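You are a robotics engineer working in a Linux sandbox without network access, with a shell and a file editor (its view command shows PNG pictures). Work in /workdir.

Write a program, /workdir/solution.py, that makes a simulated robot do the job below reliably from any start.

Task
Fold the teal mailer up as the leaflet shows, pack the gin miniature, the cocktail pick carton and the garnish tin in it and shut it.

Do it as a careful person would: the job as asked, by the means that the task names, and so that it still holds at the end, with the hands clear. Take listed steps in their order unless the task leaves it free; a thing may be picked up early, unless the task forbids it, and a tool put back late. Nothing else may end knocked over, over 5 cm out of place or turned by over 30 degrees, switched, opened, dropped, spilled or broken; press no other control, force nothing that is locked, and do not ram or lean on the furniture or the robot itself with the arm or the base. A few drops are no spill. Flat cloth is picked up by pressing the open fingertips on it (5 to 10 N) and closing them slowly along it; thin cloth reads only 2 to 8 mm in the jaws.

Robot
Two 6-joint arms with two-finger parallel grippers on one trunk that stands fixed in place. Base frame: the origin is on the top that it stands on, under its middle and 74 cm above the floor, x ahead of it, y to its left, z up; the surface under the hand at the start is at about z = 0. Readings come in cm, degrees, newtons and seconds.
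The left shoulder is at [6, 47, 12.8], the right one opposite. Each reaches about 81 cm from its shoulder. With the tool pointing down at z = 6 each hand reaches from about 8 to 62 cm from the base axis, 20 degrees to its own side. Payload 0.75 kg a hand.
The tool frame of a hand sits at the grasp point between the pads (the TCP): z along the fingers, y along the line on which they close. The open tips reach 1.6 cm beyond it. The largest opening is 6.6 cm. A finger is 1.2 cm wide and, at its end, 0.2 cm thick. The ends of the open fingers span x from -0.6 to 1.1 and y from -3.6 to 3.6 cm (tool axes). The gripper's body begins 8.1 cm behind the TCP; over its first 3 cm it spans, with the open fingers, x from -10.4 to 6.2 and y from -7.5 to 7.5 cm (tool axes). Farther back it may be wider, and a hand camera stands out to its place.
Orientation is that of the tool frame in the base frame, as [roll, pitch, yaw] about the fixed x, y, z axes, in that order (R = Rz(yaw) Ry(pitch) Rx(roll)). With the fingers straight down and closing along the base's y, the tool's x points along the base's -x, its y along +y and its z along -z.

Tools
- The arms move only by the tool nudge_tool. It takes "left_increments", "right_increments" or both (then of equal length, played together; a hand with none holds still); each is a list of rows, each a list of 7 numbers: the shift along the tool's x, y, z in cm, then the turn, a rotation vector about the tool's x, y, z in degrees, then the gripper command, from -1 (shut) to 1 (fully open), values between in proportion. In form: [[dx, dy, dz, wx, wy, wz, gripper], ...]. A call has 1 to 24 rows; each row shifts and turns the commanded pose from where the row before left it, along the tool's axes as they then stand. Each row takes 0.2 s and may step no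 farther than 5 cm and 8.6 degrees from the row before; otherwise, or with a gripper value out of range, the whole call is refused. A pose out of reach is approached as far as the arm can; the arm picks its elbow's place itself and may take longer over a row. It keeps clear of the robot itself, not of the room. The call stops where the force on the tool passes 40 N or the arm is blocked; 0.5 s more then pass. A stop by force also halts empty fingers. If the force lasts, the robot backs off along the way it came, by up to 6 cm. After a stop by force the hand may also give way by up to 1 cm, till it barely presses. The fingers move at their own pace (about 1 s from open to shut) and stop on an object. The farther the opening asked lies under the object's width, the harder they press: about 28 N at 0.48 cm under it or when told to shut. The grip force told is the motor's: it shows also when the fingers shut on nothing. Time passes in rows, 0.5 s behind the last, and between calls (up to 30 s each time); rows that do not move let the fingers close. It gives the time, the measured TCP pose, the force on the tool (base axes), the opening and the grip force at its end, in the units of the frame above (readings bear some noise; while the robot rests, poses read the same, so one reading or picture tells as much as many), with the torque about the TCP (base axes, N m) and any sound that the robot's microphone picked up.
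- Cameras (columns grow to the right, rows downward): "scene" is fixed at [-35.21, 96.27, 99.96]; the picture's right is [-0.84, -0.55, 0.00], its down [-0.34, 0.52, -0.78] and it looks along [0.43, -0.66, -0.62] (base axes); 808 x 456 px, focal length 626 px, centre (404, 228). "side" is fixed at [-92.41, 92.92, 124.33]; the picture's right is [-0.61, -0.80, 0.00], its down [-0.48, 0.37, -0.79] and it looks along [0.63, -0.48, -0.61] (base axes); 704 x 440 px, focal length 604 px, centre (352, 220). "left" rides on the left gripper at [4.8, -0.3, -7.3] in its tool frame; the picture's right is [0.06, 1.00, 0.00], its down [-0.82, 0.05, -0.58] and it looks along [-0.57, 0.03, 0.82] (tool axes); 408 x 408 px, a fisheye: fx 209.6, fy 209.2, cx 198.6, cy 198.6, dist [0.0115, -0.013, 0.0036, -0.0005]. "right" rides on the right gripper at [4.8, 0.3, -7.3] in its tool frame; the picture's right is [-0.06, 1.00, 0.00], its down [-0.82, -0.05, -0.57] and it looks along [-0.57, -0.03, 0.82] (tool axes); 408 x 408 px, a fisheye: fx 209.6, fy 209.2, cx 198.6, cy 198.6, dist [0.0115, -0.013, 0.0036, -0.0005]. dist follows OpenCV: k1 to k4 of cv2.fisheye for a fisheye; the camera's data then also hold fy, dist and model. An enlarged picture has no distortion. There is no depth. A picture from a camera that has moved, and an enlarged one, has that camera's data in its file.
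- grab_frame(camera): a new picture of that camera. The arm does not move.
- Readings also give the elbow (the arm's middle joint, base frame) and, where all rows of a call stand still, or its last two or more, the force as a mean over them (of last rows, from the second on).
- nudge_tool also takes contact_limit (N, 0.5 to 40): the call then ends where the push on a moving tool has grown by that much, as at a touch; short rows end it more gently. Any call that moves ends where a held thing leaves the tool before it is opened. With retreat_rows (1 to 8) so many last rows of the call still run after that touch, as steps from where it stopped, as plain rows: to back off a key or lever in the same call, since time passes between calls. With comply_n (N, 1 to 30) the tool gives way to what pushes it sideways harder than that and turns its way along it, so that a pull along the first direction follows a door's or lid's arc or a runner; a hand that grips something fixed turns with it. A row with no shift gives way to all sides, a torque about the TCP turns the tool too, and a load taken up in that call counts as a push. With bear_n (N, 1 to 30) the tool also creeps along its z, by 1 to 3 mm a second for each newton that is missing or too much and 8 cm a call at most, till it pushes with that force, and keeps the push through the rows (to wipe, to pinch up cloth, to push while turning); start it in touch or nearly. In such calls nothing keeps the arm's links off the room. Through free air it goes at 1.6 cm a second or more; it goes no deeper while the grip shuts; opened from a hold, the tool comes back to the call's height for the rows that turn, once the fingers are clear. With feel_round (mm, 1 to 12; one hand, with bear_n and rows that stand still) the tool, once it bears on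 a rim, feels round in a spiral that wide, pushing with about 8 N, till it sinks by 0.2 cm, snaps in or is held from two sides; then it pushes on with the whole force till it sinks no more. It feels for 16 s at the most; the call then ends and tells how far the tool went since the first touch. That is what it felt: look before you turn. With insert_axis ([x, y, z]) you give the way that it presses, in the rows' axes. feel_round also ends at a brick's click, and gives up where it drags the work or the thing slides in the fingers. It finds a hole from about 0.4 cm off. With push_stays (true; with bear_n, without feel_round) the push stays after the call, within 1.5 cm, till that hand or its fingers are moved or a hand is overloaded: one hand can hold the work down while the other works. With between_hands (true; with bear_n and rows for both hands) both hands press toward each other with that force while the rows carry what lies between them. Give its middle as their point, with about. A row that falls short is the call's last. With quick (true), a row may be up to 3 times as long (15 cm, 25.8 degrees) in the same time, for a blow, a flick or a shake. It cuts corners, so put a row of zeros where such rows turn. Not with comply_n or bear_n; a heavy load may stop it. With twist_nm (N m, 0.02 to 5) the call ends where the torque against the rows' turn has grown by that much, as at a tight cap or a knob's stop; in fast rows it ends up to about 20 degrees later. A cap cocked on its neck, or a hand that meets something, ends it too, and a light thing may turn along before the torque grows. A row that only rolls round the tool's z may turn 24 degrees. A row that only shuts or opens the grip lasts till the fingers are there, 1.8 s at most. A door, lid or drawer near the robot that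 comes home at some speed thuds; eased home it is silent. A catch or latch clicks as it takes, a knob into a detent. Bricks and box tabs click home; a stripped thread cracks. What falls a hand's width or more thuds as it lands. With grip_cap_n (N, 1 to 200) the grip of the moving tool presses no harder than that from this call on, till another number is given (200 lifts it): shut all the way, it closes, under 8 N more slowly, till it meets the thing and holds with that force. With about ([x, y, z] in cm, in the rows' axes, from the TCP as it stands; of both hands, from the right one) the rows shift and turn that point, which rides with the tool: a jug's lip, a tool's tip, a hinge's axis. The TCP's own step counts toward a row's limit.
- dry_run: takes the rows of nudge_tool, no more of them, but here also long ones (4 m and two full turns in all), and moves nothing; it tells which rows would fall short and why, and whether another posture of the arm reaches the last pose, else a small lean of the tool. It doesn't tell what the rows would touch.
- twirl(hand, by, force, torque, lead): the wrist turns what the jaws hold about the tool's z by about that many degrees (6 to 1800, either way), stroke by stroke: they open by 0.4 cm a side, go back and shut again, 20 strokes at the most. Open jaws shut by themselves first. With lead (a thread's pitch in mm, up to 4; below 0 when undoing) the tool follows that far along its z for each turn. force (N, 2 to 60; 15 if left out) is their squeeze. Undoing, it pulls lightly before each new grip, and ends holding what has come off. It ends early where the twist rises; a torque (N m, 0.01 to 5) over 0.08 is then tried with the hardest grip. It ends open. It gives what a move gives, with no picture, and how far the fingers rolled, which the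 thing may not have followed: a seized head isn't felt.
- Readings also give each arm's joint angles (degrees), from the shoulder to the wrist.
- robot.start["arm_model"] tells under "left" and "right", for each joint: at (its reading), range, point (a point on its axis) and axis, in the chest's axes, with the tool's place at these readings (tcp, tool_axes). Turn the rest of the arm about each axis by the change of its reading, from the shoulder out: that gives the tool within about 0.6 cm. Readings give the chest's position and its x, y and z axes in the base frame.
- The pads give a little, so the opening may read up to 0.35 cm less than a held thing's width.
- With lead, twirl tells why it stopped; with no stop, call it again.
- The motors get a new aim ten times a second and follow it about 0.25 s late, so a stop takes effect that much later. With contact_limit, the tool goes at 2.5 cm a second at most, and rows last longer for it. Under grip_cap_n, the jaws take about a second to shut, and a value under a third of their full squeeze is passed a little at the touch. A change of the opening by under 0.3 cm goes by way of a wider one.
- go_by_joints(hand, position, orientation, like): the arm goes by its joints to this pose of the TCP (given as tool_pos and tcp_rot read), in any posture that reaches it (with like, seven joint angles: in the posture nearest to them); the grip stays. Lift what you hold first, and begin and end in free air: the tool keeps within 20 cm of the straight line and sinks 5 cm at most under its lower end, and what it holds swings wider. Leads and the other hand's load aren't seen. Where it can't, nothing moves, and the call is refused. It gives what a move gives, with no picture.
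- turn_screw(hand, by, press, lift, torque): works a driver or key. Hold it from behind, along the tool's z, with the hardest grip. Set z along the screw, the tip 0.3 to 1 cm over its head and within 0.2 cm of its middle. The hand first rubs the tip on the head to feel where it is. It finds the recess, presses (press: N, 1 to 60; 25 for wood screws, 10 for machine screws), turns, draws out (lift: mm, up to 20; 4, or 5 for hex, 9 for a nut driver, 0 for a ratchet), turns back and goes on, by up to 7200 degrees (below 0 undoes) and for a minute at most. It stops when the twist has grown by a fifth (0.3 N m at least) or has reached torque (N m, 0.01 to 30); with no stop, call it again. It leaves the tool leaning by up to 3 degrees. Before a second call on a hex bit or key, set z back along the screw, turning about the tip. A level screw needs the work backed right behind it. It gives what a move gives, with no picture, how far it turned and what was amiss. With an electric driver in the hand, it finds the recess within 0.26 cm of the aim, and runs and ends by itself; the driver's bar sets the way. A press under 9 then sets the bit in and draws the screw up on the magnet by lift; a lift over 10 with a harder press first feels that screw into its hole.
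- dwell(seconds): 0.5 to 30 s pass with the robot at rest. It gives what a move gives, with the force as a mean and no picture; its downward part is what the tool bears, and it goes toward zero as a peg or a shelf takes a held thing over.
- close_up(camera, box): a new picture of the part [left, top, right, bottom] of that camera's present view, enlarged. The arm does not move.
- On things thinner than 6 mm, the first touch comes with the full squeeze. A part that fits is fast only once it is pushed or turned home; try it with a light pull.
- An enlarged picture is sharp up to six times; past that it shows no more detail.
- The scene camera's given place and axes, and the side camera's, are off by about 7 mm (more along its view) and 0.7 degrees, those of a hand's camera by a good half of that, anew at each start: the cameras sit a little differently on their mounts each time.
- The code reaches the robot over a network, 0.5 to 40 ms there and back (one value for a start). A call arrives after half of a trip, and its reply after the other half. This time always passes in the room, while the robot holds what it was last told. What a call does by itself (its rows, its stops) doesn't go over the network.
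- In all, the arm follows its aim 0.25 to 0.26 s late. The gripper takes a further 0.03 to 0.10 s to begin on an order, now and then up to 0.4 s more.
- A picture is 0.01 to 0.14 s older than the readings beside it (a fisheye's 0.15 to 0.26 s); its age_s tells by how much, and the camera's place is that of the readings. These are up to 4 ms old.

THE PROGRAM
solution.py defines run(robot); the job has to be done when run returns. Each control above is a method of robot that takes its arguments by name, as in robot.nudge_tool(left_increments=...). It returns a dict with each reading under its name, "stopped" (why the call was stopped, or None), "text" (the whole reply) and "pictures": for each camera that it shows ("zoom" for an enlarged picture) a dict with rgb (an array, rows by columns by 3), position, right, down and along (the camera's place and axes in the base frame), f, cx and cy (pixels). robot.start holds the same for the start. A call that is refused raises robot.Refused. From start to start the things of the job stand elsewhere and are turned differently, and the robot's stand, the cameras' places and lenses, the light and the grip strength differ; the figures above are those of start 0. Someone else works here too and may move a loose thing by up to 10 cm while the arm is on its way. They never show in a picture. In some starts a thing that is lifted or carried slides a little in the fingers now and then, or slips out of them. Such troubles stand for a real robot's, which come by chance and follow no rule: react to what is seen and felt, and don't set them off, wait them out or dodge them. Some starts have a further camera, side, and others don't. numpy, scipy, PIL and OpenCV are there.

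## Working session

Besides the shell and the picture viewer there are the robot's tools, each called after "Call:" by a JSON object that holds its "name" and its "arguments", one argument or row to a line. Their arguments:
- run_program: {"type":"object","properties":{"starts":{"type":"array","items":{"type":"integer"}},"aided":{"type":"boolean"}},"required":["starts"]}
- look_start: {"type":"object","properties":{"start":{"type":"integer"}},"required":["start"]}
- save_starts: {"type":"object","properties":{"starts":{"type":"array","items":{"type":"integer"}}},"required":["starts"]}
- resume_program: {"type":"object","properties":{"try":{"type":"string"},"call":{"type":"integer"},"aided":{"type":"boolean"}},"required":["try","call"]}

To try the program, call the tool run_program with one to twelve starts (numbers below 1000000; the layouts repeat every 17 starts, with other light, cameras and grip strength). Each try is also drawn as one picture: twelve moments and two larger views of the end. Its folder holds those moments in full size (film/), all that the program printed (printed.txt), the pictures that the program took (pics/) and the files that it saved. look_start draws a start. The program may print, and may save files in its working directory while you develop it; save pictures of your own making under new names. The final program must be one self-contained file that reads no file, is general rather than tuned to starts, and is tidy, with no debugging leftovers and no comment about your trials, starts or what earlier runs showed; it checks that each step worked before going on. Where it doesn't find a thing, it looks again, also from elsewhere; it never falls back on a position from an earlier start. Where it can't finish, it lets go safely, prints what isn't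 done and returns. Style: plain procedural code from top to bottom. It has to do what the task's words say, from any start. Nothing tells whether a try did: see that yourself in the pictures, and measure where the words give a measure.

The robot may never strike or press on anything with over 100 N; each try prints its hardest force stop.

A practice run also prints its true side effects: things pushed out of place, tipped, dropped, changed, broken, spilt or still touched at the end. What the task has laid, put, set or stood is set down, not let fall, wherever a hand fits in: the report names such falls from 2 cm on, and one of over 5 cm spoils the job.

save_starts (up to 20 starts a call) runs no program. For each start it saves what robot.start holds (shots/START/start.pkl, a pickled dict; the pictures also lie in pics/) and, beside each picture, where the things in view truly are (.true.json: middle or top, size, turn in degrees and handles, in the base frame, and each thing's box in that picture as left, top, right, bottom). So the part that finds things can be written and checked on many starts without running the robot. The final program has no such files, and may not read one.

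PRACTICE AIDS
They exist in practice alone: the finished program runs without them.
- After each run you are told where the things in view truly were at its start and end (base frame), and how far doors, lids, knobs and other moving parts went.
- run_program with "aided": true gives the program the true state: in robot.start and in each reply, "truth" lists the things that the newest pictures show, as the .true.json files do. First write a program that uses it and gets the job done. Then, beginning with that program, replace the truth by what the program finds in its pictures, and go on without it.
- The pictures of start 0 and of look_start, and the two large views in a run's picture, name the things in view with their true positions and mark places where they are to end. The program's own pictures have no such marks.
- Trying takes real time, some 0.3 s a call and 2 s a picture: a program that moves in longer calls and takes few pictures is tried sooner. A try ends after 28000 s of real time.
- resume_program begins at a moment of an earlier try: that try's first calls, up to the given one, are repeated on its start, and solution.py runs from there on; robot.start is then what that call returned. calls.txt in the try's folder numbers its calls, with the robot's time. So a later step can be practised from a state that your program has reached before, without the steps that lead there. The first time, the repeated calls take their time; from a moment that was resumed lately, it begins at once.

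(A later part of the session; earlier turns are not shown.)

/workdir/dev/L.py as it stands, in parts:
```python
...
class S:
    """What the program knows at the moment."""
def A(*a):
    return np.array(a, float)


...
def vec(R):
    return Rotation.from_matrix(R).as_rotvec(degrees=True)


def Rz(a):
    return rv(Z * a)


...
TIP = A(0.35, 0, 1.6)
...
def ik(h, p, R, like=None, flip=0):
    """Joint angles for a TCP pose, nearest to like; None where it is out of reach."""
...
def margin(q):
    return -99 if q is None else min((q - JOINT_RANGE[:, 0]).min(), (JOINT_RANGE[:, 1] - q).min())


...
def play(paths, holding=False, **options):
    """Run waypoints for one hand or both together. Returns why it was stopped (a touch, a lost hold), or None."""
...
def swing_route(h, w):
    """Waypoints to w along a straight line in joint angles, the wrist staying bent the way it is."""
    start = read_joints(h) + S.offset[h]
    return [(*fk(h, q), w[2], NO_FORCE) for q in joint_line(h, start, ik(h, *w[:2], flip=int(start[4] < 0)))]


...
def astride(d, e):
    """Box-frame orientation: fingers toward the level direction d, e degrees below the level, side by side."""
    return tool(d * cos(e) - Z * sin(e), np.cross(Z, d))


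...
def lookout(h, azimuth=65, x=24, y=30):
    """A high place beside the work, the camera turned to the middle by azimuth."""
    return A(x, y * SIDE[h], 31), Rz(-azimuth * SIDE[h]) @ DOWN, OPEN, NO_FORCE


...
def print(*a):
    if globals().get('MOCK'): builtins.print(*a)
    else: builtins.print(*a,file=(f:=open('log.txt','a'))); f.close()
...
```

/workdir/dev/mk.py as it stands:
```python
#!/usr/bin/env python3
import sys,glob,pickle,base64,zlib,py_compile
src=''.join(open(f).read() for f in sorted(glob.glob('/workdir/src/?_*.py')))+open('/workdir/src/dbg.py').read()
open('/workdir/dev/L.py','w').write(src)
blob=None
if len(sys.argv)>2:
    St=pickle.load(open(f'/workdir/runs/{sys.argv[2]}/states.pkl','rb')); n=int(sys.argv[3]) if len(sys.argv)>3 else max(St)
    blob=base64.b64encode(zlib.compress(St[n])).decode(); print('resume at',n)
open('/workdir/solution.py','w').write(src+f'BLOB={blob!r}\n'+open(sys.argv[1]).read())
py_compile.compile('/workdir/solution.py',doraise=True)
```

```bash
cd /workdir; grep -n "packed gin" runs/075_start3002/log.txt; awk '/STEP an inner/{f=1} f' runs/075_start3002/log.txt | cut -c1-200 | tail -130
```

```text
82:packed gin 0.61 [-2.91  0.4   0.  ] [0.2, 2.2]
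drawn out #506 t=763 |l [35.32  5.01 13.76] e[-0.28  0.04  6.91] F[-1 -1 -5] g0.0 B=87 L=-50 rw=4 M[25.5, -0.1, 0.1]y87t0
  coc 0.98 [ 13.1   42.25 112.48] [13.3, 42.0, 0.9]
  coc 0.93 [ 12.96  42.35 112.  ] [13.3, 42.0, 0.9]
drawn out #519 t=780 |l [33.4   4.76 13.88] e[-0.21 -0.12  7.04] F[ 0 -1 -5] g0.0 B=87 L=-50 rw=4 M[25.5, -0.1, 0.1]y87t0
  coc 1.0 [ 13.1   42.3  112.96] [13.3, 42.0, 0.9]
  coc 0.94 [ 13.    42.26 111.52] [13.3, 42.0, 0.9]
drawn out #532 t=796 |l [33.24  4.79 13.94] e[-0.38 -0.1   7.09] F[-1 -1 -4] g0.0 B=87 L=-50 rw=4 M[25.5, -0.1, 0.1]y87t0
  coc 1.0 [ 13.1   42.4  112.08] [13.3, 42.0, 0.9]
  coc 0.94 [ 13.1  42.4 110. ] [13.3, 42.0, 0.9]
drawn out #545 t=813 |l [33.16  4.59 13.78] e[-0.45 -0.3   6.93] F[ 1 -1 -5] g0.0 B=87 L=-50 rw=4 M[25.5, -0.1, 0.1]y87t0
  coc 1.0 [ 13.1   42.31 112.96] [13.3, 42.0, 0.9]
  coc 0.94 [ 13.05  42.31 110.88] [13.3, 42.0, 0.9]
drawn out #558 t=830 |l [33.24  4.65 13.92] e[-0.36 -0.24  7.07] F[ 0 -1 -4] g0.0 B=87 L=-50 rw=4 M[25.5, -0.1, 0.1]y87t0
  coc 1.0 [ 13.1   42.25 113.52] [13.3, 42.0, 0.9]
  coc 0.93 [ 13.    42.35 111.52] [13.3, 42.0, 0.9]
drawn out #571 t=846 |l [33.15  4.68 13.8 ] e[-0.45 -0.22  6.95] F[ 0 -1 -4] g0.0 B=87 L=-50 rw=4 M[25.5, -0.1, 0.1]y87t0
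  coc 1.0 [ 13.1  42.3 114. ] [13.3, 42.0, 0.9]
  coc 0.94 [ 13.01  42.3  110.  ] [13.3, 42.0, 0.9]
drawn out #584 t=863 |l [33.47  4.62 13.86] e[-0.14 -0.27  7.02] F[-1 -1 -4] g0.0 B=87 L=-50 rw=4 M[25.5, -0.1, 0.1]y87t0
  coc 1.0 [ 13.1  42.3 114. ] [13.3, 42.0, 0.9]
  FAILED 587 the cocktail pick carton could not be picked up ['pick:1750'] B=87 L=-50 rw=4 M[25.5, -0.1, 0.1]y87t0
  doubt [1061.   47.] [1061.   47.] [ 0. -0. -0. -0.] [ 0. -0.  0.]
found coc 0.96 [ 13.2  44.1 108. ] [13.3, 42.0, 0.9]
  coc 0.89 [ 12.95  42.4  110.96] [13.3, 42.0, 0.9]
drawn out #610 t=886 |l [35.51  4.86 13.82] e[-0.06 -0.06  6.97] F[ 0 -2 -5] g0.0 B=87 L=-50 rw=4 M[25.5, -0.1, 0.1]y87t0
  coc 0.98 [ 13.    42.35 112.96] [13.3, 42.0, 0.9]
  coc 0.94 [ 13.05  42.35 109.52] [13.3, 42.0, 0.9]
   621 left hand out of reach, approached as far as the arm can: row 1 (row 1: the arm would meet the robot's body; short by 0.8 cm and 0.0 degrees)
drawn out #623 t=900 |l [41.37 13.94 13.84] e[5.79 9.03 7.  ] F[-1 -2 -4] g0.0 L=-50 rw=4 M[25.5, -0.1, 0.1]y87t0
  coc 0.81 [ 13.31  42.36 109.76] [13.3, 42.0, 0.9]
   627 left hand out of reach, approached as far as the arm can: row 6 (row 6: the arm would meet the robot's body; short by 0.4 cm and 2.0 degrees)
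  coc 0.6 [13.51 42.56 98.48] [13.3, 42.0, 0.9]
   630 left hand out of reach, approached as far as the arm can: row 1 (row 1: the arm would meet the robot's body; short by 1.5 cm and 1.0 degrees)
drawn out #636 t=916 |l [34.14 11.21 19.63] e[ 0.57  6.54 12.88] F[-1 -1 -4] g0.0 B=87 L=-50 rw=4 M[25.5, -0.1, 0.1]y87t0
  coc 0.97 [ 13.2   42.3  112.48] [13.3, 42.0, 0.9]
  coc 0.78 [ 13.3   42.5  105.52] [13.3, 42.0, 0.9]
drawn out #649 t=933 |l [32.04  8.91 17.04] e[-1.58  4.16 10.23] F[-2 -1 -5] g0.0 B=87 L=-50 rw=4 M[25.5, -0.1, 0.1]y87t0
  coc 0.98 [ 13.2   42.3  113.04] [13.3, 42.0, 0.9]
  coc 0.85 [ 13.2   42.3  111.04] [13.3, 42.0, 0.9]
drawn out #662 t=950 |l [32.42  6.63 14.26] e[-1.23  1.84  7.41] F[-1  0 -4] g0.0 B=87 L=-50 rw=4 M[25.5, -0.1, 0.1]y87t0
  coc 1.0 [ 13.2   42.3  112.96] [13.3, 42.0, 0.9]
  coc 0.94 [ 13.    42.3  111.04] [13.3, 42.0, 0.9]
   669 left hand out of reach, approached as far as the arm can: row 8 (row 8: the arm would meet the robot's body; short by 0.5 cm and 0.0 degrees)
drawn out #675 t=967 |l [32.61  5.02 13.72] e[-1.03  0.22  6.87] F[-2 -1 -4] g0.0 B=87 L=-50 rw=4 M[25.5, -0.1, 0.1]y87t0
  coc 0.99 [ 13.2   42.3  111.04] [13.3, 42.0, 0.9]
  coc 0.93 [ 13.    42.2  110.48] [13.3, 42.0, 0.9]
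   683 left hand out of reach, approached as far as the arm can: row 1 (row 1: the arm would meet the robot's body; short by 0.4 cm and 1.0 degrees)
drawn out #688 t=984 |l [32.95  4.45 13.96] e[-0.65 -0.37  7.12] F[-1 -1 -4] g0.0 B=87 L=-50 rw=4 M[25.5, -0.1, 0.1]y87t0
  coc 1.0 [ 13.1   42.35 114.  ] [13.3, 42.0, 0.9]
  coc 0.94 [ 13.    42.4  111.52] [13.3, 42.0, 0.9]
   695 left hand out of reach, approached as far as the arm can: row 8 (row 8: the arm would meet the robot's body; short by 0.7 cm and 0.0 degrees)
drawn out #701 t=1000 |l [33.28  4.82 13.84] e[-0.3  -0.01  6.99] F[-1 -1 -4] g0.0 B=87 L=-50 rw=4 M[25.5, -0.1, 0.1]y87t0
  coc 1.0 [ 13.    42.45 114.48] [13.3, 42.0, 0.9]
  FAILED 704 the cocktail pick carton could not be picked up ['pick:1750'] B=87 L=-50 rw=4 M[25.5, -0.1, 0.1]y87t0
  doubt [1084.   43.] [1084.   43.] [-0. -0. -0.  0.] [-0. -0.  0.]
found coc 0.97 [ 13.3   42.35 110.  ] [13.3, 42.0, 0.9]
  coc 0.94 [ 13.    42.35 109.04] [13.3, 42.0, 0.9]
   721 left hand out of reach, approached as far as the arm can: row 6 (row 6: the arm would meet the robot's body; short by 0.7 cm and 0.0 degrees)
drawn out #727 t=1024 |l [33.2  4.4 14. ] e[-0.4  -0.31  7.15] F[-1  0 -6] g0.0 B=87 L=-50 rw=4 M[25.5, -0.1, 0.1]y87t0
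  coc 1.0 [ 13.1   42.3  112.56] [13.3, 42.0, 0.9]
  coc 0.94 [ 13.1  42.3 112. ] [13.3, 42.0, 0.9]
drawn out #740 t=1041 |l [33.67  4.8  13.94] e[0.08 0.1  7.09] F[-1 -1 -4] g0.0 B=87 L=-50 rw=4 M[25.5, -0.1, 0.1]y87t0
  coc 1.0 [ 13.2   42.35 111.52] [13.3, 42.0, 0.9]
  coc 0.95 [ 13.1   42.35 110.  ] [13.3, 42.0, 0.9]
drawn out #753 t=1058 |l [33.33  4.6  13.75] e[-0.27 -0.1   6.9 ] F[-1 -1 -5] g0.0 B=87 L=-50 rw=4 M[25.5, -0.1, 0.1]y87t0
  coc 1.0 [ 13.1   42.31 112.  ] [13.3, 42.0, 0.9]
  coc 0.95 [ 13.1   42.31 110.  ] [13.3, 42.0, 0.9]
drawn out #766 t=1074 |l [33.22  4.4  13.77] e[-0.38 -0.29  6.93] F[-1 -1 -4] g0.0 B=87 L=-50 rw=4 M[25.5, -0.1, 0.1]y87t0
  coc 1.0 [ 13.1   42.35 112.48] [13.3, 42.0, 0.9]
  coc 0.94 [ 13.1   42.35 110.96] [13.3, 42.0, 0.9]
drawn out #779 t=1091 |l [33.42  4.55 13.66] e[-0.19 -0.15  6.82] F[-1 -2 -4] g0.0 B=87 L=-50 rw=4 M[25.5, -0.1, 0.1]y87t0
  coc 1.0 [ 13.1   42.25 113.52] [13.3, 42.0, 0.9]
  coc 0.94 [ 12.9   42.3  111.04] [13.3, 42.0, 0.9]
drawn out #792 t=1108 |l [33.12  4.54 13.77] e[-0.47 -0.16  6.92] F[-1 -1 -5] g0.0 B=87 L=-50 rw=4 M[25.5, -0.1, 0.1]y87t0
  coc 1.0 [ 13.   42.3 114. ] [13.3, 42.0, 0.9]
  coc 0.93 [ 13.05  42.3  110.96] [13.3, 42.0, 0.9]
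drawn out #805 t=1124 |l [33.37  4.7  13.86] e[-0.23  0.    7.02] F[ 0  0 -4] g0.0 B=87 L=-50 rw=4 M[25.5, -0.1, 0.1]y87t0
  coc 1.0 [ 13.1   42.31 113.04] [13.3, 42.0, 0.9]
  coc 0.95 [ 13.    42.4  110.48] [13.3, 42.0, 0.9]
drawn out #818 t=1141 |l [33.36  4.46 13.86] e[-0.23 -0.24  7.02] F[-1  0 -4] g0.0 B=87 L=-50 rw=4 M[25.5, -0.1, 0.1]y87t0
  coc 0.99 [ 13.1   42.3  112.08] [13.3, 42.0, 0.9]
  FAILED 821 the cocktail pick carton could not be picked up ['pick:1750'] B=87 L=-50 rw=4 M[25.5, -0.1, 0.1]y87t0
  doubt [1087.   43.] [1087.   43.] [-0.  0.  0.  0.] [-0.  0.  0.]
found coc 0.98 [ 13.3  42.4 108. ] [13.3, 42.0, 0.9]
  coc 0.92 [ 13.   42.3 110. ] [13.3, 42.0, 0.9]
   838 left hand out of reach, approached as far as the arm can: row 6 (row 6: the arm would meet the robot's body; short by 0.6 cm and 0.0 degrees)
drawn out #844 t=1165 |l [33.25  4.47 13.93] e[-0.37 -0.19  7.08] F[ 0 -2 -4] g0.0 B=87 L=-50 rw=4 M[25.5, -0.1, 0.1]y87t0
  coc 1.0 [ 13.1   42.35 114.08] [13.3, 42.0, 0.9]
  coc 0.93 [ 13.    42.44 110.  ] [13.3, 42.0, 0.9]
   853 left hand out of reach, approached as far as the arm can: row 1 (row 1: the arm would meet the robot's body; short by 0.6 cm and 1.0 degrees)
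drawn out #857 t=1181 |l [33.63  4.6  13.64] e[ 0.01 -0.05  6.8 ] F[ 0 -1 -4] g0.0 B=87 L=-50 rw=4 M[25.5, -0.1, 0.1]y87t0
  coc 1.0 [ 13.1   42.4  112.48] [13.3, 42.0, 0.9]
  coc 0.94 [ 13.    42.4  110.96] [13.3, 42.0, 0.9]
drawn out #870 t=1198 |l [33.29  4.29 13.83] e[-0.33 -0.35  6.99] F[ 0 -2 -4] g0.0 B=87 L=-50 rw=4 M[25.5, -0.1, 0.1]y87t0
  coc 0.99 [ 12.95  42.3  114.  ] [13.3, 42.0, 0.9]
  coc 0.94 [ 13.    42.3  111.04] [13.3, 42.0, 0.9]
   882 left hand out of reach, approached as far as the arm can: row 1 (row 1: the arm would meet the robot's body; short by 0.9 cm and 0.0 degrees)
drawn out #883 t=1212 |l [41.72 14.08 13.9 ] e[6.12 9.36 7.06] F[ 0 -2 -4] g0.0 L=-50 rw=4 M[25.5, -0.1, 0.1]y87t0
  coc 0.77 [ 13.4   42.45 102.96] [13.3, 42.0, 0.9]
   887 left hand out of reach, approached as far as the arm can: row 6 (row 6: the arm would meet the robot's body; short by 0.8 cm and 4.0 degrees)
  coc 0.59 [13.5  42.75 98.  ] [13.3, 42.0, 0.9]
   890 left hand out of reach, approached as far as the arm can: row 1 (row 1: the arm would meet the robot's body; short by 1.2 cm and 1.0 degrees)
drawn out #896 t=1227 |l [35.75 10.9  19.36] e[ 0.16  6.37 12.63] F[-2  0 -4] g0.0 B=87 L=-50 rw=4 M[25.5, -0.1, 0.1]y87t0
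  coc 0.96 [ 13.2   42.3  112.96] [13.3, 42.0, 0.9]
  coc 0.76 [13.5 42.7 96. ] [13.3, 42.0, 0.9]
drawn out #909 t=1245 |l [32.    8.88 17.04] e[-1.66  4.34 10.24] F[-2  0 -4] g0.0 B=87 L=-50 rw=4 M[25.5, -0.1, 0.1]y87t0
  coc 1.0 [ 13.15  42.5  112.96] [13.3, 42.0, 0.9]
  coc 0.85 [ 13.16  42.3  110.48] [13.3, 42.0, 0.9]
drawn out #922 t=1263 |l [32.38  6.51 14.32] e[-1.31  1.91  7.47] F[-1 -1 -5] g0.0 B=87 L=-50 rw=4 M[25.5, -0.1, 0.1]y87t0
  coc 1.0 [ 13.14  42.4  113.6 ] [13.3, 42.0, 0.9]
  coc 0.92 [ 13.04  42.4  110.96] [13.3, 42.0, 0.9]
   930 left hand out of reach, approached as far as the arm can: row 1 (row 1: the arm would meet the robot's body; short by 0.3 cm and 1.0 degrees)
drawn out #935 t=1276 |l [42.16 14.11 13.9 ] e[8.48 9.5  7.05] F[ 0 -2 -5] g0.0 L=-50 rw=4 M[25.5, -0.1, 0.1]y87t0
  coc 0.78 [13.5  42.5  99.52] [13.3, 42.0, 0.9]
  FAILED 938 the cocktail pick carton could not be picked up ['pick:1750'] L=-50 rw=4 M[25.5, -0.1, 0.1]y87t0
found coc 0.95 [ 13.1  42.9 104. ] [13.3, 42.0, 0.9]
Traceback (most recent call last):
  File "solution.py", line 2301, in run
    main()
    ~~~~^^
  File "solution.py", line 2365, in main
    pack_all()
    ~~~~~~~~^^
  File "solution.py", line 2216, in pack_all
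    pack(CARTON, -3.0 * s, FLOOR)
    ~~~~^^^^^^^^^^^^^^^^^^^^^^^^^
  File "solution.py", line 1905, in pack
    raise GiveUp("the %s could not be packed" % name)
<run_path>.GiveUp: the cocktail pick carton could not be packed
```

```bash
cd /workdir; sed -n 80,112p runs/075_start3002/log.txt | cut -c1-200; cat dev/t2.py; python3 dev/t2.py 075_start3002 $(seq 493 506); cat src/a_base.py | sed -n 1,152p
```

```text
  doubt [1003.   25.] [1003.   25.] [-0. -0. -0.  0.] [ 0. -0.  0.]
  slip [-0.03  0.13 -0.52] 0.33
packed gin 0.61 [-2.91  0.4   0.  ] [0.2, 2.2]
  coc 1.0 [ 18.7   35.65 111.52] [18.9, 35.3, 0.9]
drawn out #376 t=610 |l [27.15 13.12  6.6 ] e[ 0.18 -0.04 -0.25] F[-1  0 -6] g0.0 B=87 L=-50 rw=4 M[25.5, -0.1, 0.1]y87t0
  coc 0.7 [11.8  40.7  -5.04] [13.3, 42.0, 0.9]
  coc 0.88 [ 13.15  42.36 111.52] [13.3, 42.0, 0.9]
   383 left hand out of reach, approached as far as the arm can: row 1 (row 1: the arm would meet the robot's body; short by 1.1 cm and 0.0 degrees)
   384 left hand out of reach, approached as far as the arm can: row 1 (row 1: the arm would meet the robot's body; short by 0.5 cm and 0.0 degrees)
   385 left hand out of reach, approached as far as the arm can: row 1 (row 1: the arm would meet the robot's body; short by 0.7 cm and 0.0 degrees)
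drawn out #389 t=625 |l [27.31 12.36 13.77] e[-1.77  1.07  6.93] F[-1  1 -5] g0.0 B=87 L=-50 rw=4 M[25.5, -0.1, 0.1]y87t0
  coc 1.0 [ 13.4   42.4  111.44] [13.3, 42.0, 0.9]
  coc 0.91 [ 13.1   42.26 111.04] [13.3, 42.0, 0.9]
   396 left hand out of reach, approached as far as the arm can: row 7 (row 7: the arm would meet the robot's body; short by 0.4 cm and 0.0 degrees)
   397 left hand out of reach, approached as far as the arm can: row 1 (row 1: the arm would meet the robot's body; short by 0.3 cm and 0.0 degrees)
   398 left hand out of reach, approached as far as the arm can: row 1 (row 1: the arm would meet the robot's body; short by 0.6 cm and 0.0 degrees)
drawn out #402 t=641 |l [33.04  5.32 13.9 ] e[-0.42 -0.24  7.05] F[ 1 -2 -4] g0.0 B=87 L=-50 rw=4 M[25.5, -0.1, 0.1]y87t0
  coc 1.0 [ 13.   42.3 114. ] [13.3, 42.0, 0.9]
  coc 0.95 [ 13.1   42.35 110.  ] [13.3, 42.0, 0.9]
drawn out #415 t=658 |l [33.28  5.44 13.97] e[-0.18 -0.11  7.12] F[-1  0 -4] g0.0 B=87 L=-50 rw=4 M[25.5, -0.1, 0.1]y87t0
  coc 1.0 [ 13.    42.35 113.12] [13.3, 42.0, 0.9]
  coc 0.94 [ 13.    42.45 110.96] [13.3, 42.0, 0.9]
drawn out #428 t=674 |l [35.14  5.34 13.9 ] e[-0.3  -0.33  7.06] F[-1  0 -5] g0.0 L=-50 rw=4 M[25.5, -0.1, 0.1]y87t0
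  coc 0.98 [ 13.1   42.25 114.  ] [13.3, 42.0, 0.9]
  coc 0.95 [ 12.99  42.35 111.04] [13.3, 42.0, 0.9]
   435 left hand out of reach, approached as far as the arm can: row 7 (row 7: the arm would meet the robot's body; short by 0.3 cm and 0.0 degrees)
drawn out #441 t=691 |l [33.05  5.34 13.76] e[-0.4  -0.21  6.91] F[ 0 -1 -4] g0.0 B=87 L=-50 rw=4 M[25.5, -0.1, 0.1]y87t0
  coc 1.0 [ 13.1   42.3  113.52] [13.3, 42.0, 0.9]
  coc 0.93 [ 13.1  42.3 112. ] [13.3, 42.0, 0.9]
   448 left hand out of reach, approached as far as the arm can: row 7 (row 7: the arm would meet the robot's body; short by 0.5 cm and 0.0 degrees)
drawn out #454 t=707 |l [33.18  5.32 13.86] e[-0.28 -0.24  7.01] F[-2 -1 -4] g0.0 B=87 L=-50 rw=4 M[25.5, -0.1, 0.1]y87t0
  coc 1.0 [ 13.1   42.35 114.48] [13.3, 42.0, 0.9]
  coc 0.94 [ 13.    42.35 112.  ] [13.3, 42.0, 0.9]
import sys; sys.path.insert(0,'/workdir/dev')
from L import *
import pickle; from builtins import print
run=sys.argv[1]
St=pickle.load(open(f'/workdir/runs/{run}/states.pkl','rb')); LG=dict(pickle.load(open(f'/workdir/runs/{run}/log.pkl','rb')))
for n in map(int,sys.argv[2:]):
    for k,v in pickle.loads(St[n]).items(): setattr(S,k,v)
    for h in HANDS:
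        s,q,F=LG[n][h]; p,R=fk(h,q+S.offset[h])
        print(n,h,'tip',(p+R@TIP).round(1),'z',R[:,2].round(2),'q',q.round(),'F',F[:3].round(), 'box',S.box.round())
493 left tip [22.2 35.5 13.8] z [-0.34  0.21 -0.91] q [-33. -10. 119.  -4.  94.  -6.] F [ 0. -1. -5.] box [25.  0. 88.]
493 right tip [ 23.8 -30.6  29.6] z [ 0.    0.01 -1.  ] q [ 43. -20.  94.  -2. 104. -26.] F [-2. -1. -1.] box [25.  0. 88.]
494 left tip [21.9 36.1 15.1] z [-0. -0. -1.] q [-34. -30. 130.  -3.  80.  32.] F [ 6. -2.  2.] box [25.  0. 88.]
494 right tip [ 23.8 -30.6  29.6] z [ 0.    0.01 -1.  ] q [ 43. -20.  94.  -2. 104. -26.] F [-2. -1. -0.] box [25.  0. 88.]
495 left tip [21.8 36.2 14.6] z [-0.01  0.   -1.  ] q [-34. -30. 130.  -3.  79.  32.] F [ 3. -2.  2.] box [25.  0. 88.]
495 right tip [ 23.8 -30.5  29.6] z [ 0.    0.01 -1.  ] q [ 43. -20.  94.  -2. 104. -26.] F [-1. -2. -1.] box [25.  0. 88.]
496 left tip [21.8 36.2 14.6] z [-0.01  0.   -1.  ] q [-34. -30. 130.  -3.  79.  32.] F [ 3. -2.  2.] box [25.  0. 88.]
496 right tip [ 23.8 -30.5  29.6] z [ 0.    0.01 -1.  ] q [ 43. -20.  94.  -2. 104. -26.] F [-1. -2. -1.] box [25.  0. 88.]
497 left tip [13.2 42.3 15. ] z [-0.33  0.22 -0.92] q [-32. -34. 136.  -3. 101.  -3.] F [ 5. -3.  1.] box [25.  0. 88.]
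497 right tip [ 23.8 -30.5  29.6] z [ 0.    0.01 -1.  ] q [ 43. -20.  94.  -2. 104. -26.] F [-2. -1. -1.] box [25.  0. 88.]
498 left tip [12.9 42.3 14.6] z [-0.34  0.23 -0.91] q [-33. -34. 137.  -3. 101.  -3.] F [ 3. -1.  4.] box [25.  0. 88.]
498 right tip [ 23.8 -30.5  29.6] z [ 0.    0.01 -1.  ] q [ 43. -20.  94.  -2. 104. -26.] F [-1. -2. -1.] box [25.  0. 88.]
499 left tip [12.9 42.3 14.6] z [-0.34  0.23 -0.91] q [-33. -34. 137.  -3. 101.  -3.] F [ 3. -1.  4.] box [25.  0. 88.]
499 right tip [ 23.8 -30.5  29.6] z [ 0.    0.01 -1.  ] q [ 43. -20.  94.  -2. 104. -26.] F [-1. -2. -1.] box [25.  0. 88.]
500 left tip [13.  42.4  8.9] z [-0.33  0.22 -0.92] q [-33. -29. 145.  -3.  87.  -3.] F [-0.  1.  4.] box [25.  0. 88.]
500 right tip [ 23.8 -30.5  29.6] z [ 0.    0.01 -1.  ] q [ 43. -20.  94.  -2. 104. -26.] F [-0. -2. -0.] box [25.  0. 88.]
501 left tip [13.  42.4  8.8] z [-0.33  0.22 -0.92] q [-33. -29. 145.  -3.  87.  -3.] F [0. 1. 4.] box [25.  0. 88.]
501 right tip [ 23.8 -30.5  29.6] z [ 0.    0.01 -1.  ] q [ 43. -20.  94.  -2. 104. -26.] F [-2. -0.  0.] box [25.  0. 88.]
502 left tip [13.  42.4  8.8] z [-0.33  0.22 -0.92] q [-33. -29. 145.  -3.  87.  -3.] F [0. 1. 4.] box [25.  0. 88.]
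502 right tip [ 23.8 -30.5  29.6] z [ 0.    0.01 -1.  ] q [ 43. -20.  94.  -2. 104. -26.] F [-1. -1. -2.] box [25.  0. 88.]
503 left tip [16.  40.1  8.7] z [-0.33  0.22 -0.92] q [-33. -21. 140.  -3.  84.  -3.] F [-5.  3. -0.] box [25.  0. 88.]
503 right tip [ 23.8 -30.5  29.6] z [ 0.    0.01 -1.  ] q [ 43. -20.  94.  -2. 104. -26.] F [-1. -0. -2.] box [25.  0. 88.]
504 left tip [18.9 38.   8.9] z [-0.33  0.23 -0.91] q [-34. -14. 133.  -3.  84.  -4.] F [-5.  4. -0.] box [25.  0. 88.]
504 right tip [ 23.8 -30.5  29.6] z [ 0.    0.01 -1.  ] q [ 43. -20.  94.  -2. 104. -26.] F [-1. -0.  0.] box [25.  0. 88.]
505 left tip [21.9 35.8  8.7] z [-0.33  0.23 -0.92] q [-34.  -7. 126.  -3.  83.  -4.] F [-5.  4. -2.] box [25.  0. 88.]
505 right tip [ 23.8 -30.5  29.6] z [ 0.    0.01 -1.  ] q [ 43. -20.  94.  -2. 104. -26.] F [-0. -1. -1.] box [25.  0. 88.]
506 left tip [22.  35.7 13.8] z [-0.34  0.22 -0.92] q [-34. -11. 120.  -4.  94.  -4.] F [ 1. -1. -5.] box [25.  0. 88.]
506 right tip [ 23.8 -30.5  29.6] z [ 0.    0.01 -1.  ] q [ 43. -20.  94.  -2. 104. -26.] F [-0. -1. -0.] box [25.  0. 88.]
import re
import warnings

import cv2
import numpy as np
from scipy import ndimage as ndi
from scipy.optimize import least_squares
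from scipy.spatial.distance import cdist
from scipy.spatial.transform import Rotation

warnings.filterwarnings("ignore", message="Gimbal lock")

HANDS = ("left", "right")
SIDE = {"left": 1, "right": -1}
X, Y, Z = np.eye(3)


class GiveUp(Exception):
    """The job cannot be carried on."""


class S:
    """What the program knows at the moment."""


def A(*a):
    return np.array(a, float)


def unit(v):
    v = np.asarray(v, float)
    return v / np.linalg.norm(v)


def sin(a):
    return np.sin(np.radians(a))


def cos(a):
    return np.cos(np.radians(a))


def wrap(a):
    return (a + 180) % 360 - 180


def rv(v):
    """Rotation matrix of a rotation vector in degrees."""
    a = np.sqrt(v[0] ** 2 + v[1] ** 2 + v[2] ** 2)
    if a < 1e-12:
        return np.eye(3)
    K = np.array([[0, -v[2], v[1]], [v[2], 0, -v[0]], [-v[1], v[0], 0]]) / a
    return np.eye(3) + sin(a) * K + (1 - cos(a)) * K @ K


def vec(R):
    return Rotation.from_matrix(R).as_rotvec(degrees=True)


def Rz(a):
    return rv(Z * a)


def tool(z, y):
    """Tool orientation with the fingers along z, closing as nearly as can be along y."""
    z = unit(z)
    y = unit(np.asarray(y, float) - z * (z @ np.asarray(y, float)))
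    return np.stack([np.cross(y, z), y, z], 1)


DOWN = tool(-Z, Y)

# ---------------------------------------------------------------- the arms

UPPER_ARM = A(5.955, 0, 30)
FOREARM = 30.0
WRIST_TO_TCP = 20.0
JOINT_RANGE = np.array([[-175, 175], [-104, 70], [2, 178], [-175, 175], [-105, 126], [-175, 175]], float)
TIP = A(0.35, 0, 1.6)


def shoulder(h):
    return A(6, 47 * SIDE[h], 12.8)


def chain(h, q):
    """Points on the joints' axes, the axes, and the TCP pose."""
    s = shoulder(h)
    R1 = rv(Z * q[0])
    e = s + R1 @ rv(Y * q[1]) @ UPPER_ARM
    R3 = R1 @ rv(Y * (q[1] + q[2] - 90))
    w = e + R3[:, 0] * FOREARM
    R4 = R3 @ rv(X * q[3])
    R6 = R4 @ rv(Y * q[4]) @ rv(X * q[5])
    R = np.stack([-R6[:, 2], R6[:, 1], R6[:, 0]], 1)
    axes = np.array([Z, R1[:, 1], R1[:, 1], R3[:, 0], R4[:, 1], R6[:, 0]])
    return np.array([s, s, e, e, w, w]), axes, w + R6[:, 0] * WRIST_TO_TCP, R


def fk(h, q):
    return chain(h, q)[2:]


def ik(h, p, R, like=None, flip=0):
    """Joint angles for a TCP pose, nearest to like; None where it is out of reach."""
    w = np.asarray(p) - WRIST_TO_TCP * R[:, 2] - shoulder(h)
    d, upper = np.linalg.norm(w), np.linalg.norm(UPPER_ARM)
    if d > upper + FOREARM - 0.01 or d < 5:
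        return None
    rise = np.degrees(np.arcsin(w[2] / d))
    a = np.degrees(np.arccos((upper ** 2 + d * d - FOREARM ** 2) / (2 * upper * d)))
    b = np.degrees(np.arccos((FOREARM ** 2 + d * d - upper ** 2) / (2 * FOREARM * d)))
    q0 = np.degrees(np.arctan2(w[1], w[0]))
    q1 = 90 - rise - a - np.degrees(np.arctan2(UPPER_ARM[0], UPPER_ARM[2]))
    q2 = b - rise + 90 - q1
    W = (Rz(q0) @ rv(Y * (q1 + q2 - 90))).T @ np.stack([R[:, 2], R[:, 1], -R[:, 0]], 1)
    q3, q4, q5 = np.degrees([np.arctan2(W[1, 0], -W[2, 0]), np.arccos(np.clip(W[0, 0], -1, 1)),
                             np.arctan2(W[0, 1], W[0, 2])])
    both = [A(q0, q1, q2, q3, q4, q5), A(q0, q1, q2, wrap(q3 + 180), -q4, wrap(q5 + 180))]
    if like is None:
        return both[flip]
    return min(both, key=lambda q: np.abs(q - like)[3:].sum())


def margin(q):
    return -99 if q is None else min((q - JOINT_RANGE[:, 0]).min(), (JOINT_RANGE[:, 1] - q).min())


def weight_torque(h, q):
    """About the torque that the arm's weight puts on each joint, N m."""
    P, axes, p, R = chain(h, q)
    links = [(0.79, 1, P[1] + (P[2] - P[1]) * 0.68), (0.32, 2, P[2] + (P[4] - P[2]) * 0.35),
             (0.41, 3, P[2] + (P[4] - P[2]) * 0.84), (0.115, 4, P[4] + R[:, 2] * 4.7),
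             (0.68, 5, P[4] + R @ A(-2.2, 0, 10.5))]
    return np.array([sum(np.cross(c - P[j], -Z * 0.0981 * m) @ axes[j] for m, k, c in links if k >= j)
                     for j in range(6)])


def read_pose(h):
    return A(*S.r[h + "_tool_pos"]), Rotation.from_euler("xyz", S.r[h + "_tcp_rot"], degrees=True).as_matrix()


def read_joints(h):
    q, m = S.r[h + "_joint angles"], -SIDE[h]
    q = A(m * q[0], q[1], q[3], m * q[4], q[5], m * q[6])
    fine = ik(h, *read_pose(h), q)
    return fine if fine is not None and np.abs(fine - q).max() < 1 else q


def pose(h):
    """Where the TCP truly is."""
    return fk(h, read_joints(h) + S.offset[h])
```

View /workdir/runs/075_start3002/film.png

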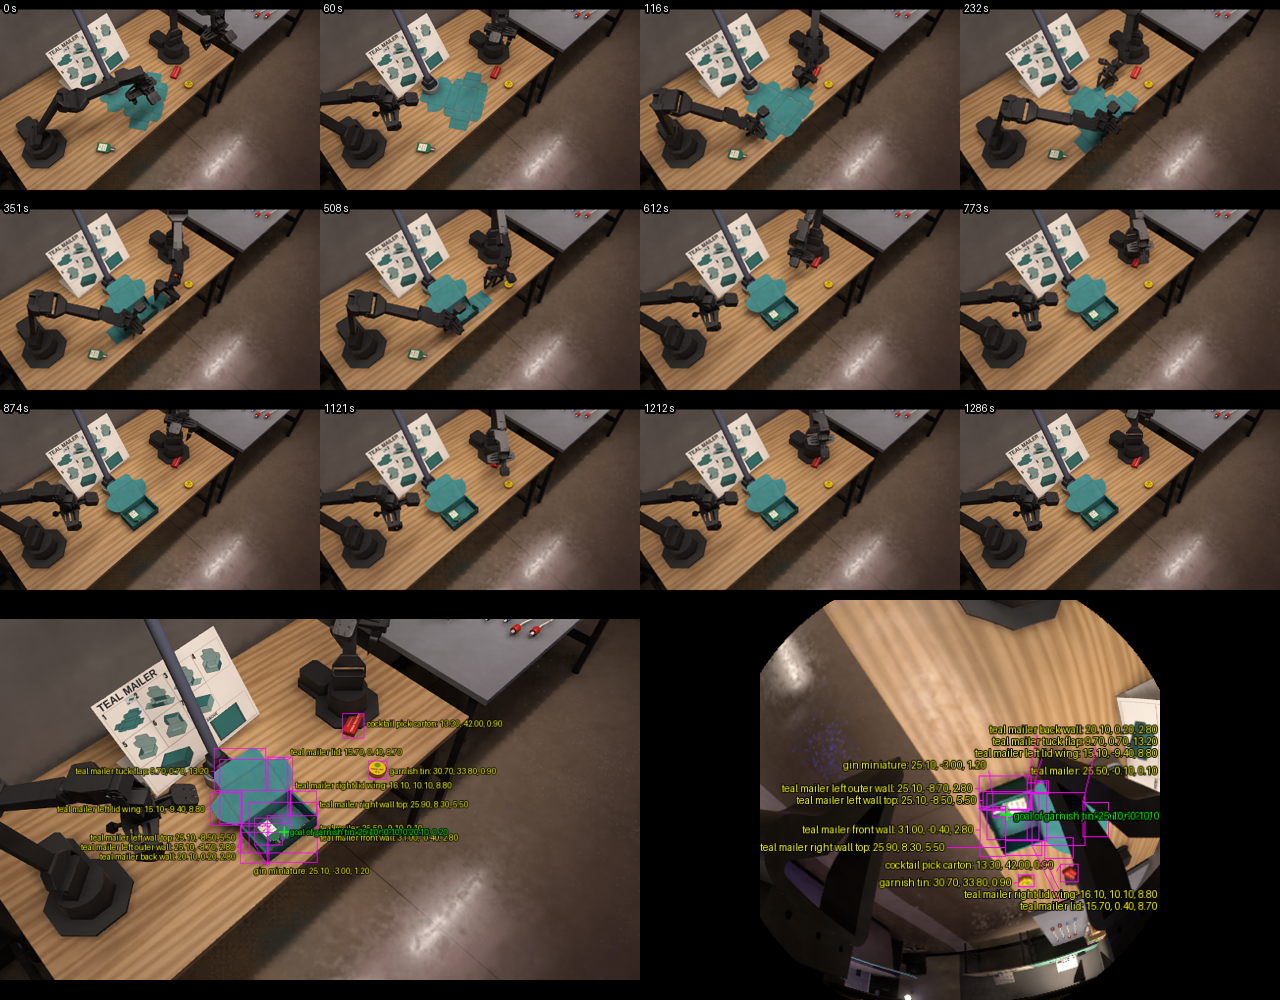

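```bash
cd /workdir; cat > dev/probe2.py <<'EOF'
def main():
    h='left'; S.box=A(99,0,0)
    play({h: swing_route(h, lookout(h))})
    def ok(r,e,az,turn,z,side=0):
        d=Rz(az)@X; R=astride(Rz(side)@-d,e)@Rz(turn)
        def w(r,z): return (A(6,47,z)+d*r-R@TIP,R)
        ws=[w(26,12),w(r+6,z+2),w(r,z)]
        if any(ik(h,*x) is None or margin(ik(h,*x))<0 for x in ws): return 'ik'
        a=S.sent[h]; rows=[]
        for b in ws:
            rows.append([*map(float,a[1].T@(b[0]-a[0])),*map(float,vec(a[1].T@b[1])),-1.0]); a=b
        t=S.robot.dry_run(left_increments=rows)['text']
        return t
    print(ok(8,66,-35,180,2)); print(ok(20,66,-35,180,2))
    for az in (-35,-80,40):
      for z in (2,0.5):
        for e,turn,side in ((66,180,0),(55,180,0),(45,180,0),(35,180,0),(25,180,0),(45,0,0),(45,90,0),(35,90,0),(45,180,40),(35,180,40)):
            last=None
            for r in (16,14,13,12,11,10,9,8,7,6):
                t=ok(r,e,az,turn,z,side)
                if t=='ik' or 'short' in t: break
                last=r
            print(az,z,e,turn,side,'min r',last,t[:2] if t=='ik' else t[t.find('row'):][:70])
EOF
python3 dev/mk.py dev/probe2.py
```

```text
(no output)
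```

Call:
{"name": "run_program", "arguments": {
  "starts": [10],
  "aided": true
}}

```text
start 10: the program ran to its end; ended at 9 s after 290 calls; force stops 0; side effects: none; picture: runs/076_start10/film.png
truly, at the start (base frame, cm): teal mailer middle [20.1, 9.7, 0.1], turned 123.0 degrees; gin miniature middle [28.1, -25.4, 1.0], turned -53.0 degrees; teal mailer inside top [19.7, 9.5, 0.2], turned 123.0 degrees; cocktail pick carton middle [18.9, 35.3, 0.9], turned -68.0 degrees; garnish tin middle [30.7, 33.8, 0.9], turned 39.0 degrees; teal mailer right front ear middle [20.9, 22.9, 0.1], turned to -0.0 degrees (shut 90.0, open 0.0); teal mailer right inner wall middle [10.8, 24.1, 0.1], turned to 0.0 degrees (shut 90.0, open 0.0); teal mailer right wall top middle [12.4, 21.7, 0.1], turned to 0.0 degrees (shut 90.0, open 0.0); teal mailer front wall middle [26.8, 14.0, 0.1], turned to 0.0 degrees (shut 90.0, open 0.0); teal mailer right outer wall middle [14.0, 19.2, 0.1], turned to -0.0 degrees (shut 90.0, open 0.0)
truly, at the end (base frame, cm): teal mailer middle [20.1, 9.7, 0.1], turned 123.0 degrees; gin miniature middle [28.1, -25.4, 1.0], turned -53.0 degrees; teal mailer inside top [19.7, 9.5, 0.2], turned 123.0 degrees; cocktail pick carton middle [18.9, 35.3, 0.9], turned -68.0 degrees; garnish tin middle [30.7, 33.8, 0.9], turned 39.0 degrees; teal mailer right front ear middle [20.9, 22.9, 0.1], turned to -0.0 degrees (shut 90.0, open 0.0); teal mailer right wall top middle [12.4, 21.7, 0.1], turned to 0.0 degrees (shut 90.0, open 0.0); teal mailer right inner wall middle [10.8, 24.1, 0.1], turned to 0.0 degrees (shut 90.0, open 0.0); teal mailer right outer wall middle [14.0, 19.2, 0.1], turned to -0.0 degrees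 (shut 90.0, open 0.0); teal mailer front wall middle [26.8, 14.0, 0.1], turned to 0.0 degrees (shut 90.0, open 0.0); teal mailer right back ear middle [7.7, 14.4, 0.1], turned to 0.0 degrees (shut 90.0, open 0.0); teal mailer left front ear middle [32.5, 5.0, 0.1], turned to -0.0 degrees (shut 90.0, open 0.0); teal mailer back wall middle [13.3, 5.4, 0.1], turned to -0.0 degrees (shut 90.0, open 0.0); teal mailer left outer wall middle [26.2, 0.2, 0.1], turned to -0.0 degrees (shut 90.0, open 0.0); teal mailer right lid wing middle [1.2, 9.2, 0.1], turned to 0.0 degrees (shut 90.0, open 0.0); teal mailer left wall top middle [27.8, -2.3, 0.1], turned to 0.0 degrees (shut 90.0, open 0.0)
truly, parts that move: teal mailer right front ear turns from 90 (shut) to 0 (open) degrees: -0 at the start, -0 to -0 on the way, -0 at the end; teal mailer right inner wall turns from 90 (shut) to 0 (open) degrees: 0 at the start, 0 to 0 on the way, 0 at the end; teal mailer right wall top turns from 90 (shut) to 0 (open) degrees: 0 at the start, 0 to 0 on the way, 0 at the end; teal mailer front wall turns from 90 (shut) to 0 (open) degrees: 0 at the start, 0 to 0 on the way, 0 at the end; teal mailer right outer wall turns from 90 (shut) to 0 (open) degrees: -0 at the start, -0 to -0 on the way, -0 at the end; teal mailer right back ear turns from 90 (shut) to 0 (open) degrees: 0 at the start, 0 to 0 on the way, 0 at the end; teal mailer left front ear turns from 90 (shut) to 0 (open) degrees: -0 at the start, -0 to -0 on the way, -0 at the end; teal mailer back wall turns from 90 (shut) to 0 (open) degrees: -0 at the start, -0 to -0 on the way, -0 at the end
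```

```bash
cd /workdir; cut -c1-330 runs/076*/log.txt
```

```text
left hand would fall short: row 3 (row 3: the arm would meet the robot's body; short by 3.5 cm and 0.0 degrees; no clear posture reaches the last pose from here)
every row is in reach
-35 2 66 180 0 min r 11 row 3 (row 3: the arm would meet the robot's body; short by 1.2 cm and
-35 2 55 180 0 min r 11 row 3 (row 3: the arm would meet the robot's body; short by 1.1 cm and
-35 2 45 180 0 min r 11 row 3 (row 3: the arm would meet the robot's body; short by 0.9 cm and
-35 2 35 180 0 min r 11 row 3 (row 3: the arm would meet the robot's body; short by 0.8 cm and
-35 2 25 180 0 min r 11 row 3 (row 3: the arm would meet the robot's body; short by 0.9 cm and
-35 2 45 0 0 min r None ik
-35 2 45 90 0 min r 14 row 3 (row 3: the arm would meet the robot's body; short by 1.2 cm and
-35 2 35 90 0 min r 14 row 3 (row 3: the arm would meet the robot's body; short by 0.7 cm and
-35 2 45 180 40 min r 13 row 3 (row 3: the arm would meet the robot's body; short by 1.7 cm and
-35 2 35 180 40 min r 13 row 3 (row 3: the arm would meet the robot's body; short by 1.5 cm and
-35 0.5 66 180 0 min r 11 row 3 (row 3: the arm would meet the robot's body; short by 0.7 cm and
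-35 0.5 55 180 0 min r 10 row 3 (row 3: the arm would meet the robot's body; short by 1.3 cm and
-35 0.5 45 180 0 min r 10 row 3 (row 3: the arm would meet the robot's body; short by 0.6 cm and
-35 0.5 35 180 0 min r 9 row 3 (row 3: the arm would meet the robot's body; short by 1.4 cm and
-35 0.5 25 180 0 min r 8 row 3 (row 3: the arm would meet the robot's body; short by 2.2 cm and
-35 0.5 45 0 0 min r None ik
-35 0.5 45 90 0 min r 14 row 3 (row 3: the arm would meet the robot's body; short by 1.2 cm and
-35 0.5 35 90 0 min r 14 row 3 (row 3: the arm would meet the robot's body; short by 0.7 cm and
-35 0.5 45 180 40 min r 12 row 3 (row 3: the arm would meet the robot's body; short by 1.7 cm and
-35 0.5 35 180 40 min r 12 row 3 (row 3: the arm would meet the robot's body; short by 0.8 cm and
-80 2 66 180 0 min r 11 row 3 (row 3: the arm would meet the robot's body; short by 1.1 cm and
-80 2 55 180 0 min r 11 row 3 (row 3: the arm would meet the robot's body; short by 0.8 cm and
-80 2 45 180 0 min r 11 row 3 (row 3: the arm would meet the robot's body; short by 0.7 cm and
-80 2 35 180 0 min r 11 row 3 (row 3: the arm would meet the robot's body; short by 0.4 cm and
-80 2 25 180 0 min r 10 row 3 (row 3: the arm would meet the robot's body; short by 2.1 cm and
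-80 2 45 0 0 min r None ik
-80 2 45 90 0 min r 13 row 3 (row 3: the arm would meet the robot's body; short by 0.8 cm and
-80 2 35 90 0 min r 13 row 3 (row 3: the arm would meet the robot's body; short by 0.4 cm and
-80 2 45 180 40 min r 13 row 3 (row 3: the arm would meet the robot's body; short by 0.8 cm and
-80 2 35 180 40 min r 13 row 3 (row 3: the arm would meet the robot's body; short by 0.7 cm and
-80 0.5 66 180 0 min r 11 row 3 (row 3: the arm would meet the robot's body; short by 0.7 cm and
-80 0.5 55 180 0 min r 10 row 3 (row 3: the arm would meet the robot's body; short by 1.2 cm and
-80 0.5 45 180 0 min r 10 row 3 (row 3: the arm would meet the robot's body; short by 0.5 cm and
-80 0.5 35 180 0 min r 9 row 3 (row 3: the arm would meet the robot's body; short by 1.3 cm and
-80 0.5 25 180 0 min r 8 row 3 (row 3: the arm would meet the robot's body; short by 1.8 cm and
-80 0.5 45 0 0 min r None ik
-80 0.5 45 90 0 min r 13 row 3 (row 3: the arm would meet the robot's body; short by 0.8 cm and
-80 0.5 35 90 0 min r 13 row 3 (row 3: the arm would meet the robot's body; short by 0.4 cm and
-80 0.5 45 180 40 min r 13 row 3 (row 3: the arm would meet the robot's body; short by 0.4 cm and
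-80 0.5 35 180 40 min r 12 row 3 (row 3: the arm would meet the robot's body; short by 1.2 cm and
40 2 66 180 0 min r 11 row 3 (row 3: the arm would meet the robot's body; short by 1.4 cm and
40 2 55 180 0 min r 11 row 3 (row 3: the arm would meet the robot's body; short by 1.3 cm and
40 2 45 180 0 min r 11 row 3 (row 3: the arm would meet the robot's body; short by 1.2 cm and
40 2 35 180 0 min r 11 row 3 (row 3: the arm would meet the robot's body; short by 1.2 cm and
40 2 25 180 0 min r 11 row 3 (row 3: the arm would meet the robot's body; short by 1.2 cm and
40 2 45 0 0 min r None ik
40 2 45 90 0 min r None row 1, 2, 3 (row 1: joint 6 at its end (1 is at the shoulder); short b
40 2 35 90 0 min r None row 1, 2, 3 (row 1: joint 6 at its end (1 is at the shoulder); short b
40 2 45 180 40 min r 13 row 3 (row 3: the arm would meet the robot's body; short by 1.4 cm and
40 2 35 180 40 min r 13 row 3 (row 3: the arm would meet the robot's body; short by 1.3 cm and
40 0.5 66 180 0 min r 11 row 3 (row 3: the arm would meet the robot's body; short by 0.8 cm and
40 0.5 55 180 0 min r 10 row 3 (row 3: the arm would meet the robot's body; short by 1.6 cm and
40 0.5 45 180 0 min r 10 row 3 (row 3: the arm would meet the robot's body; short by 0.9 cm and
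40 0.5 35 180 0 min r 9 row 3 (row 3: the arm would meet the robot's body; short by 1.8 cm and
40 0.5 25 180 0 min r 9 row 3 (row 3: the arm would meet the robot's body; short by 0.4 cm and
40 0.5 45 0 0 min r None ik
40 0.5 45 90 0 min r None row 1, 2, 3 (row 1: joint 6 at its end (1 is at the shoulder); short b
40 0.5 35 90 0 min r None row 1, 2, 3 (row 1: joint 6 at its end (1 is at the shoulder); short b
40 0.5 45 180 40 min r 12 row 3 (row 3: the arm would meet the robot's body; short by 1.2 cm and
40 0.5 35 180 40 min r 11 row 3 (row 3: the arm would meet the robot's body; short by 1.7 cm and
```

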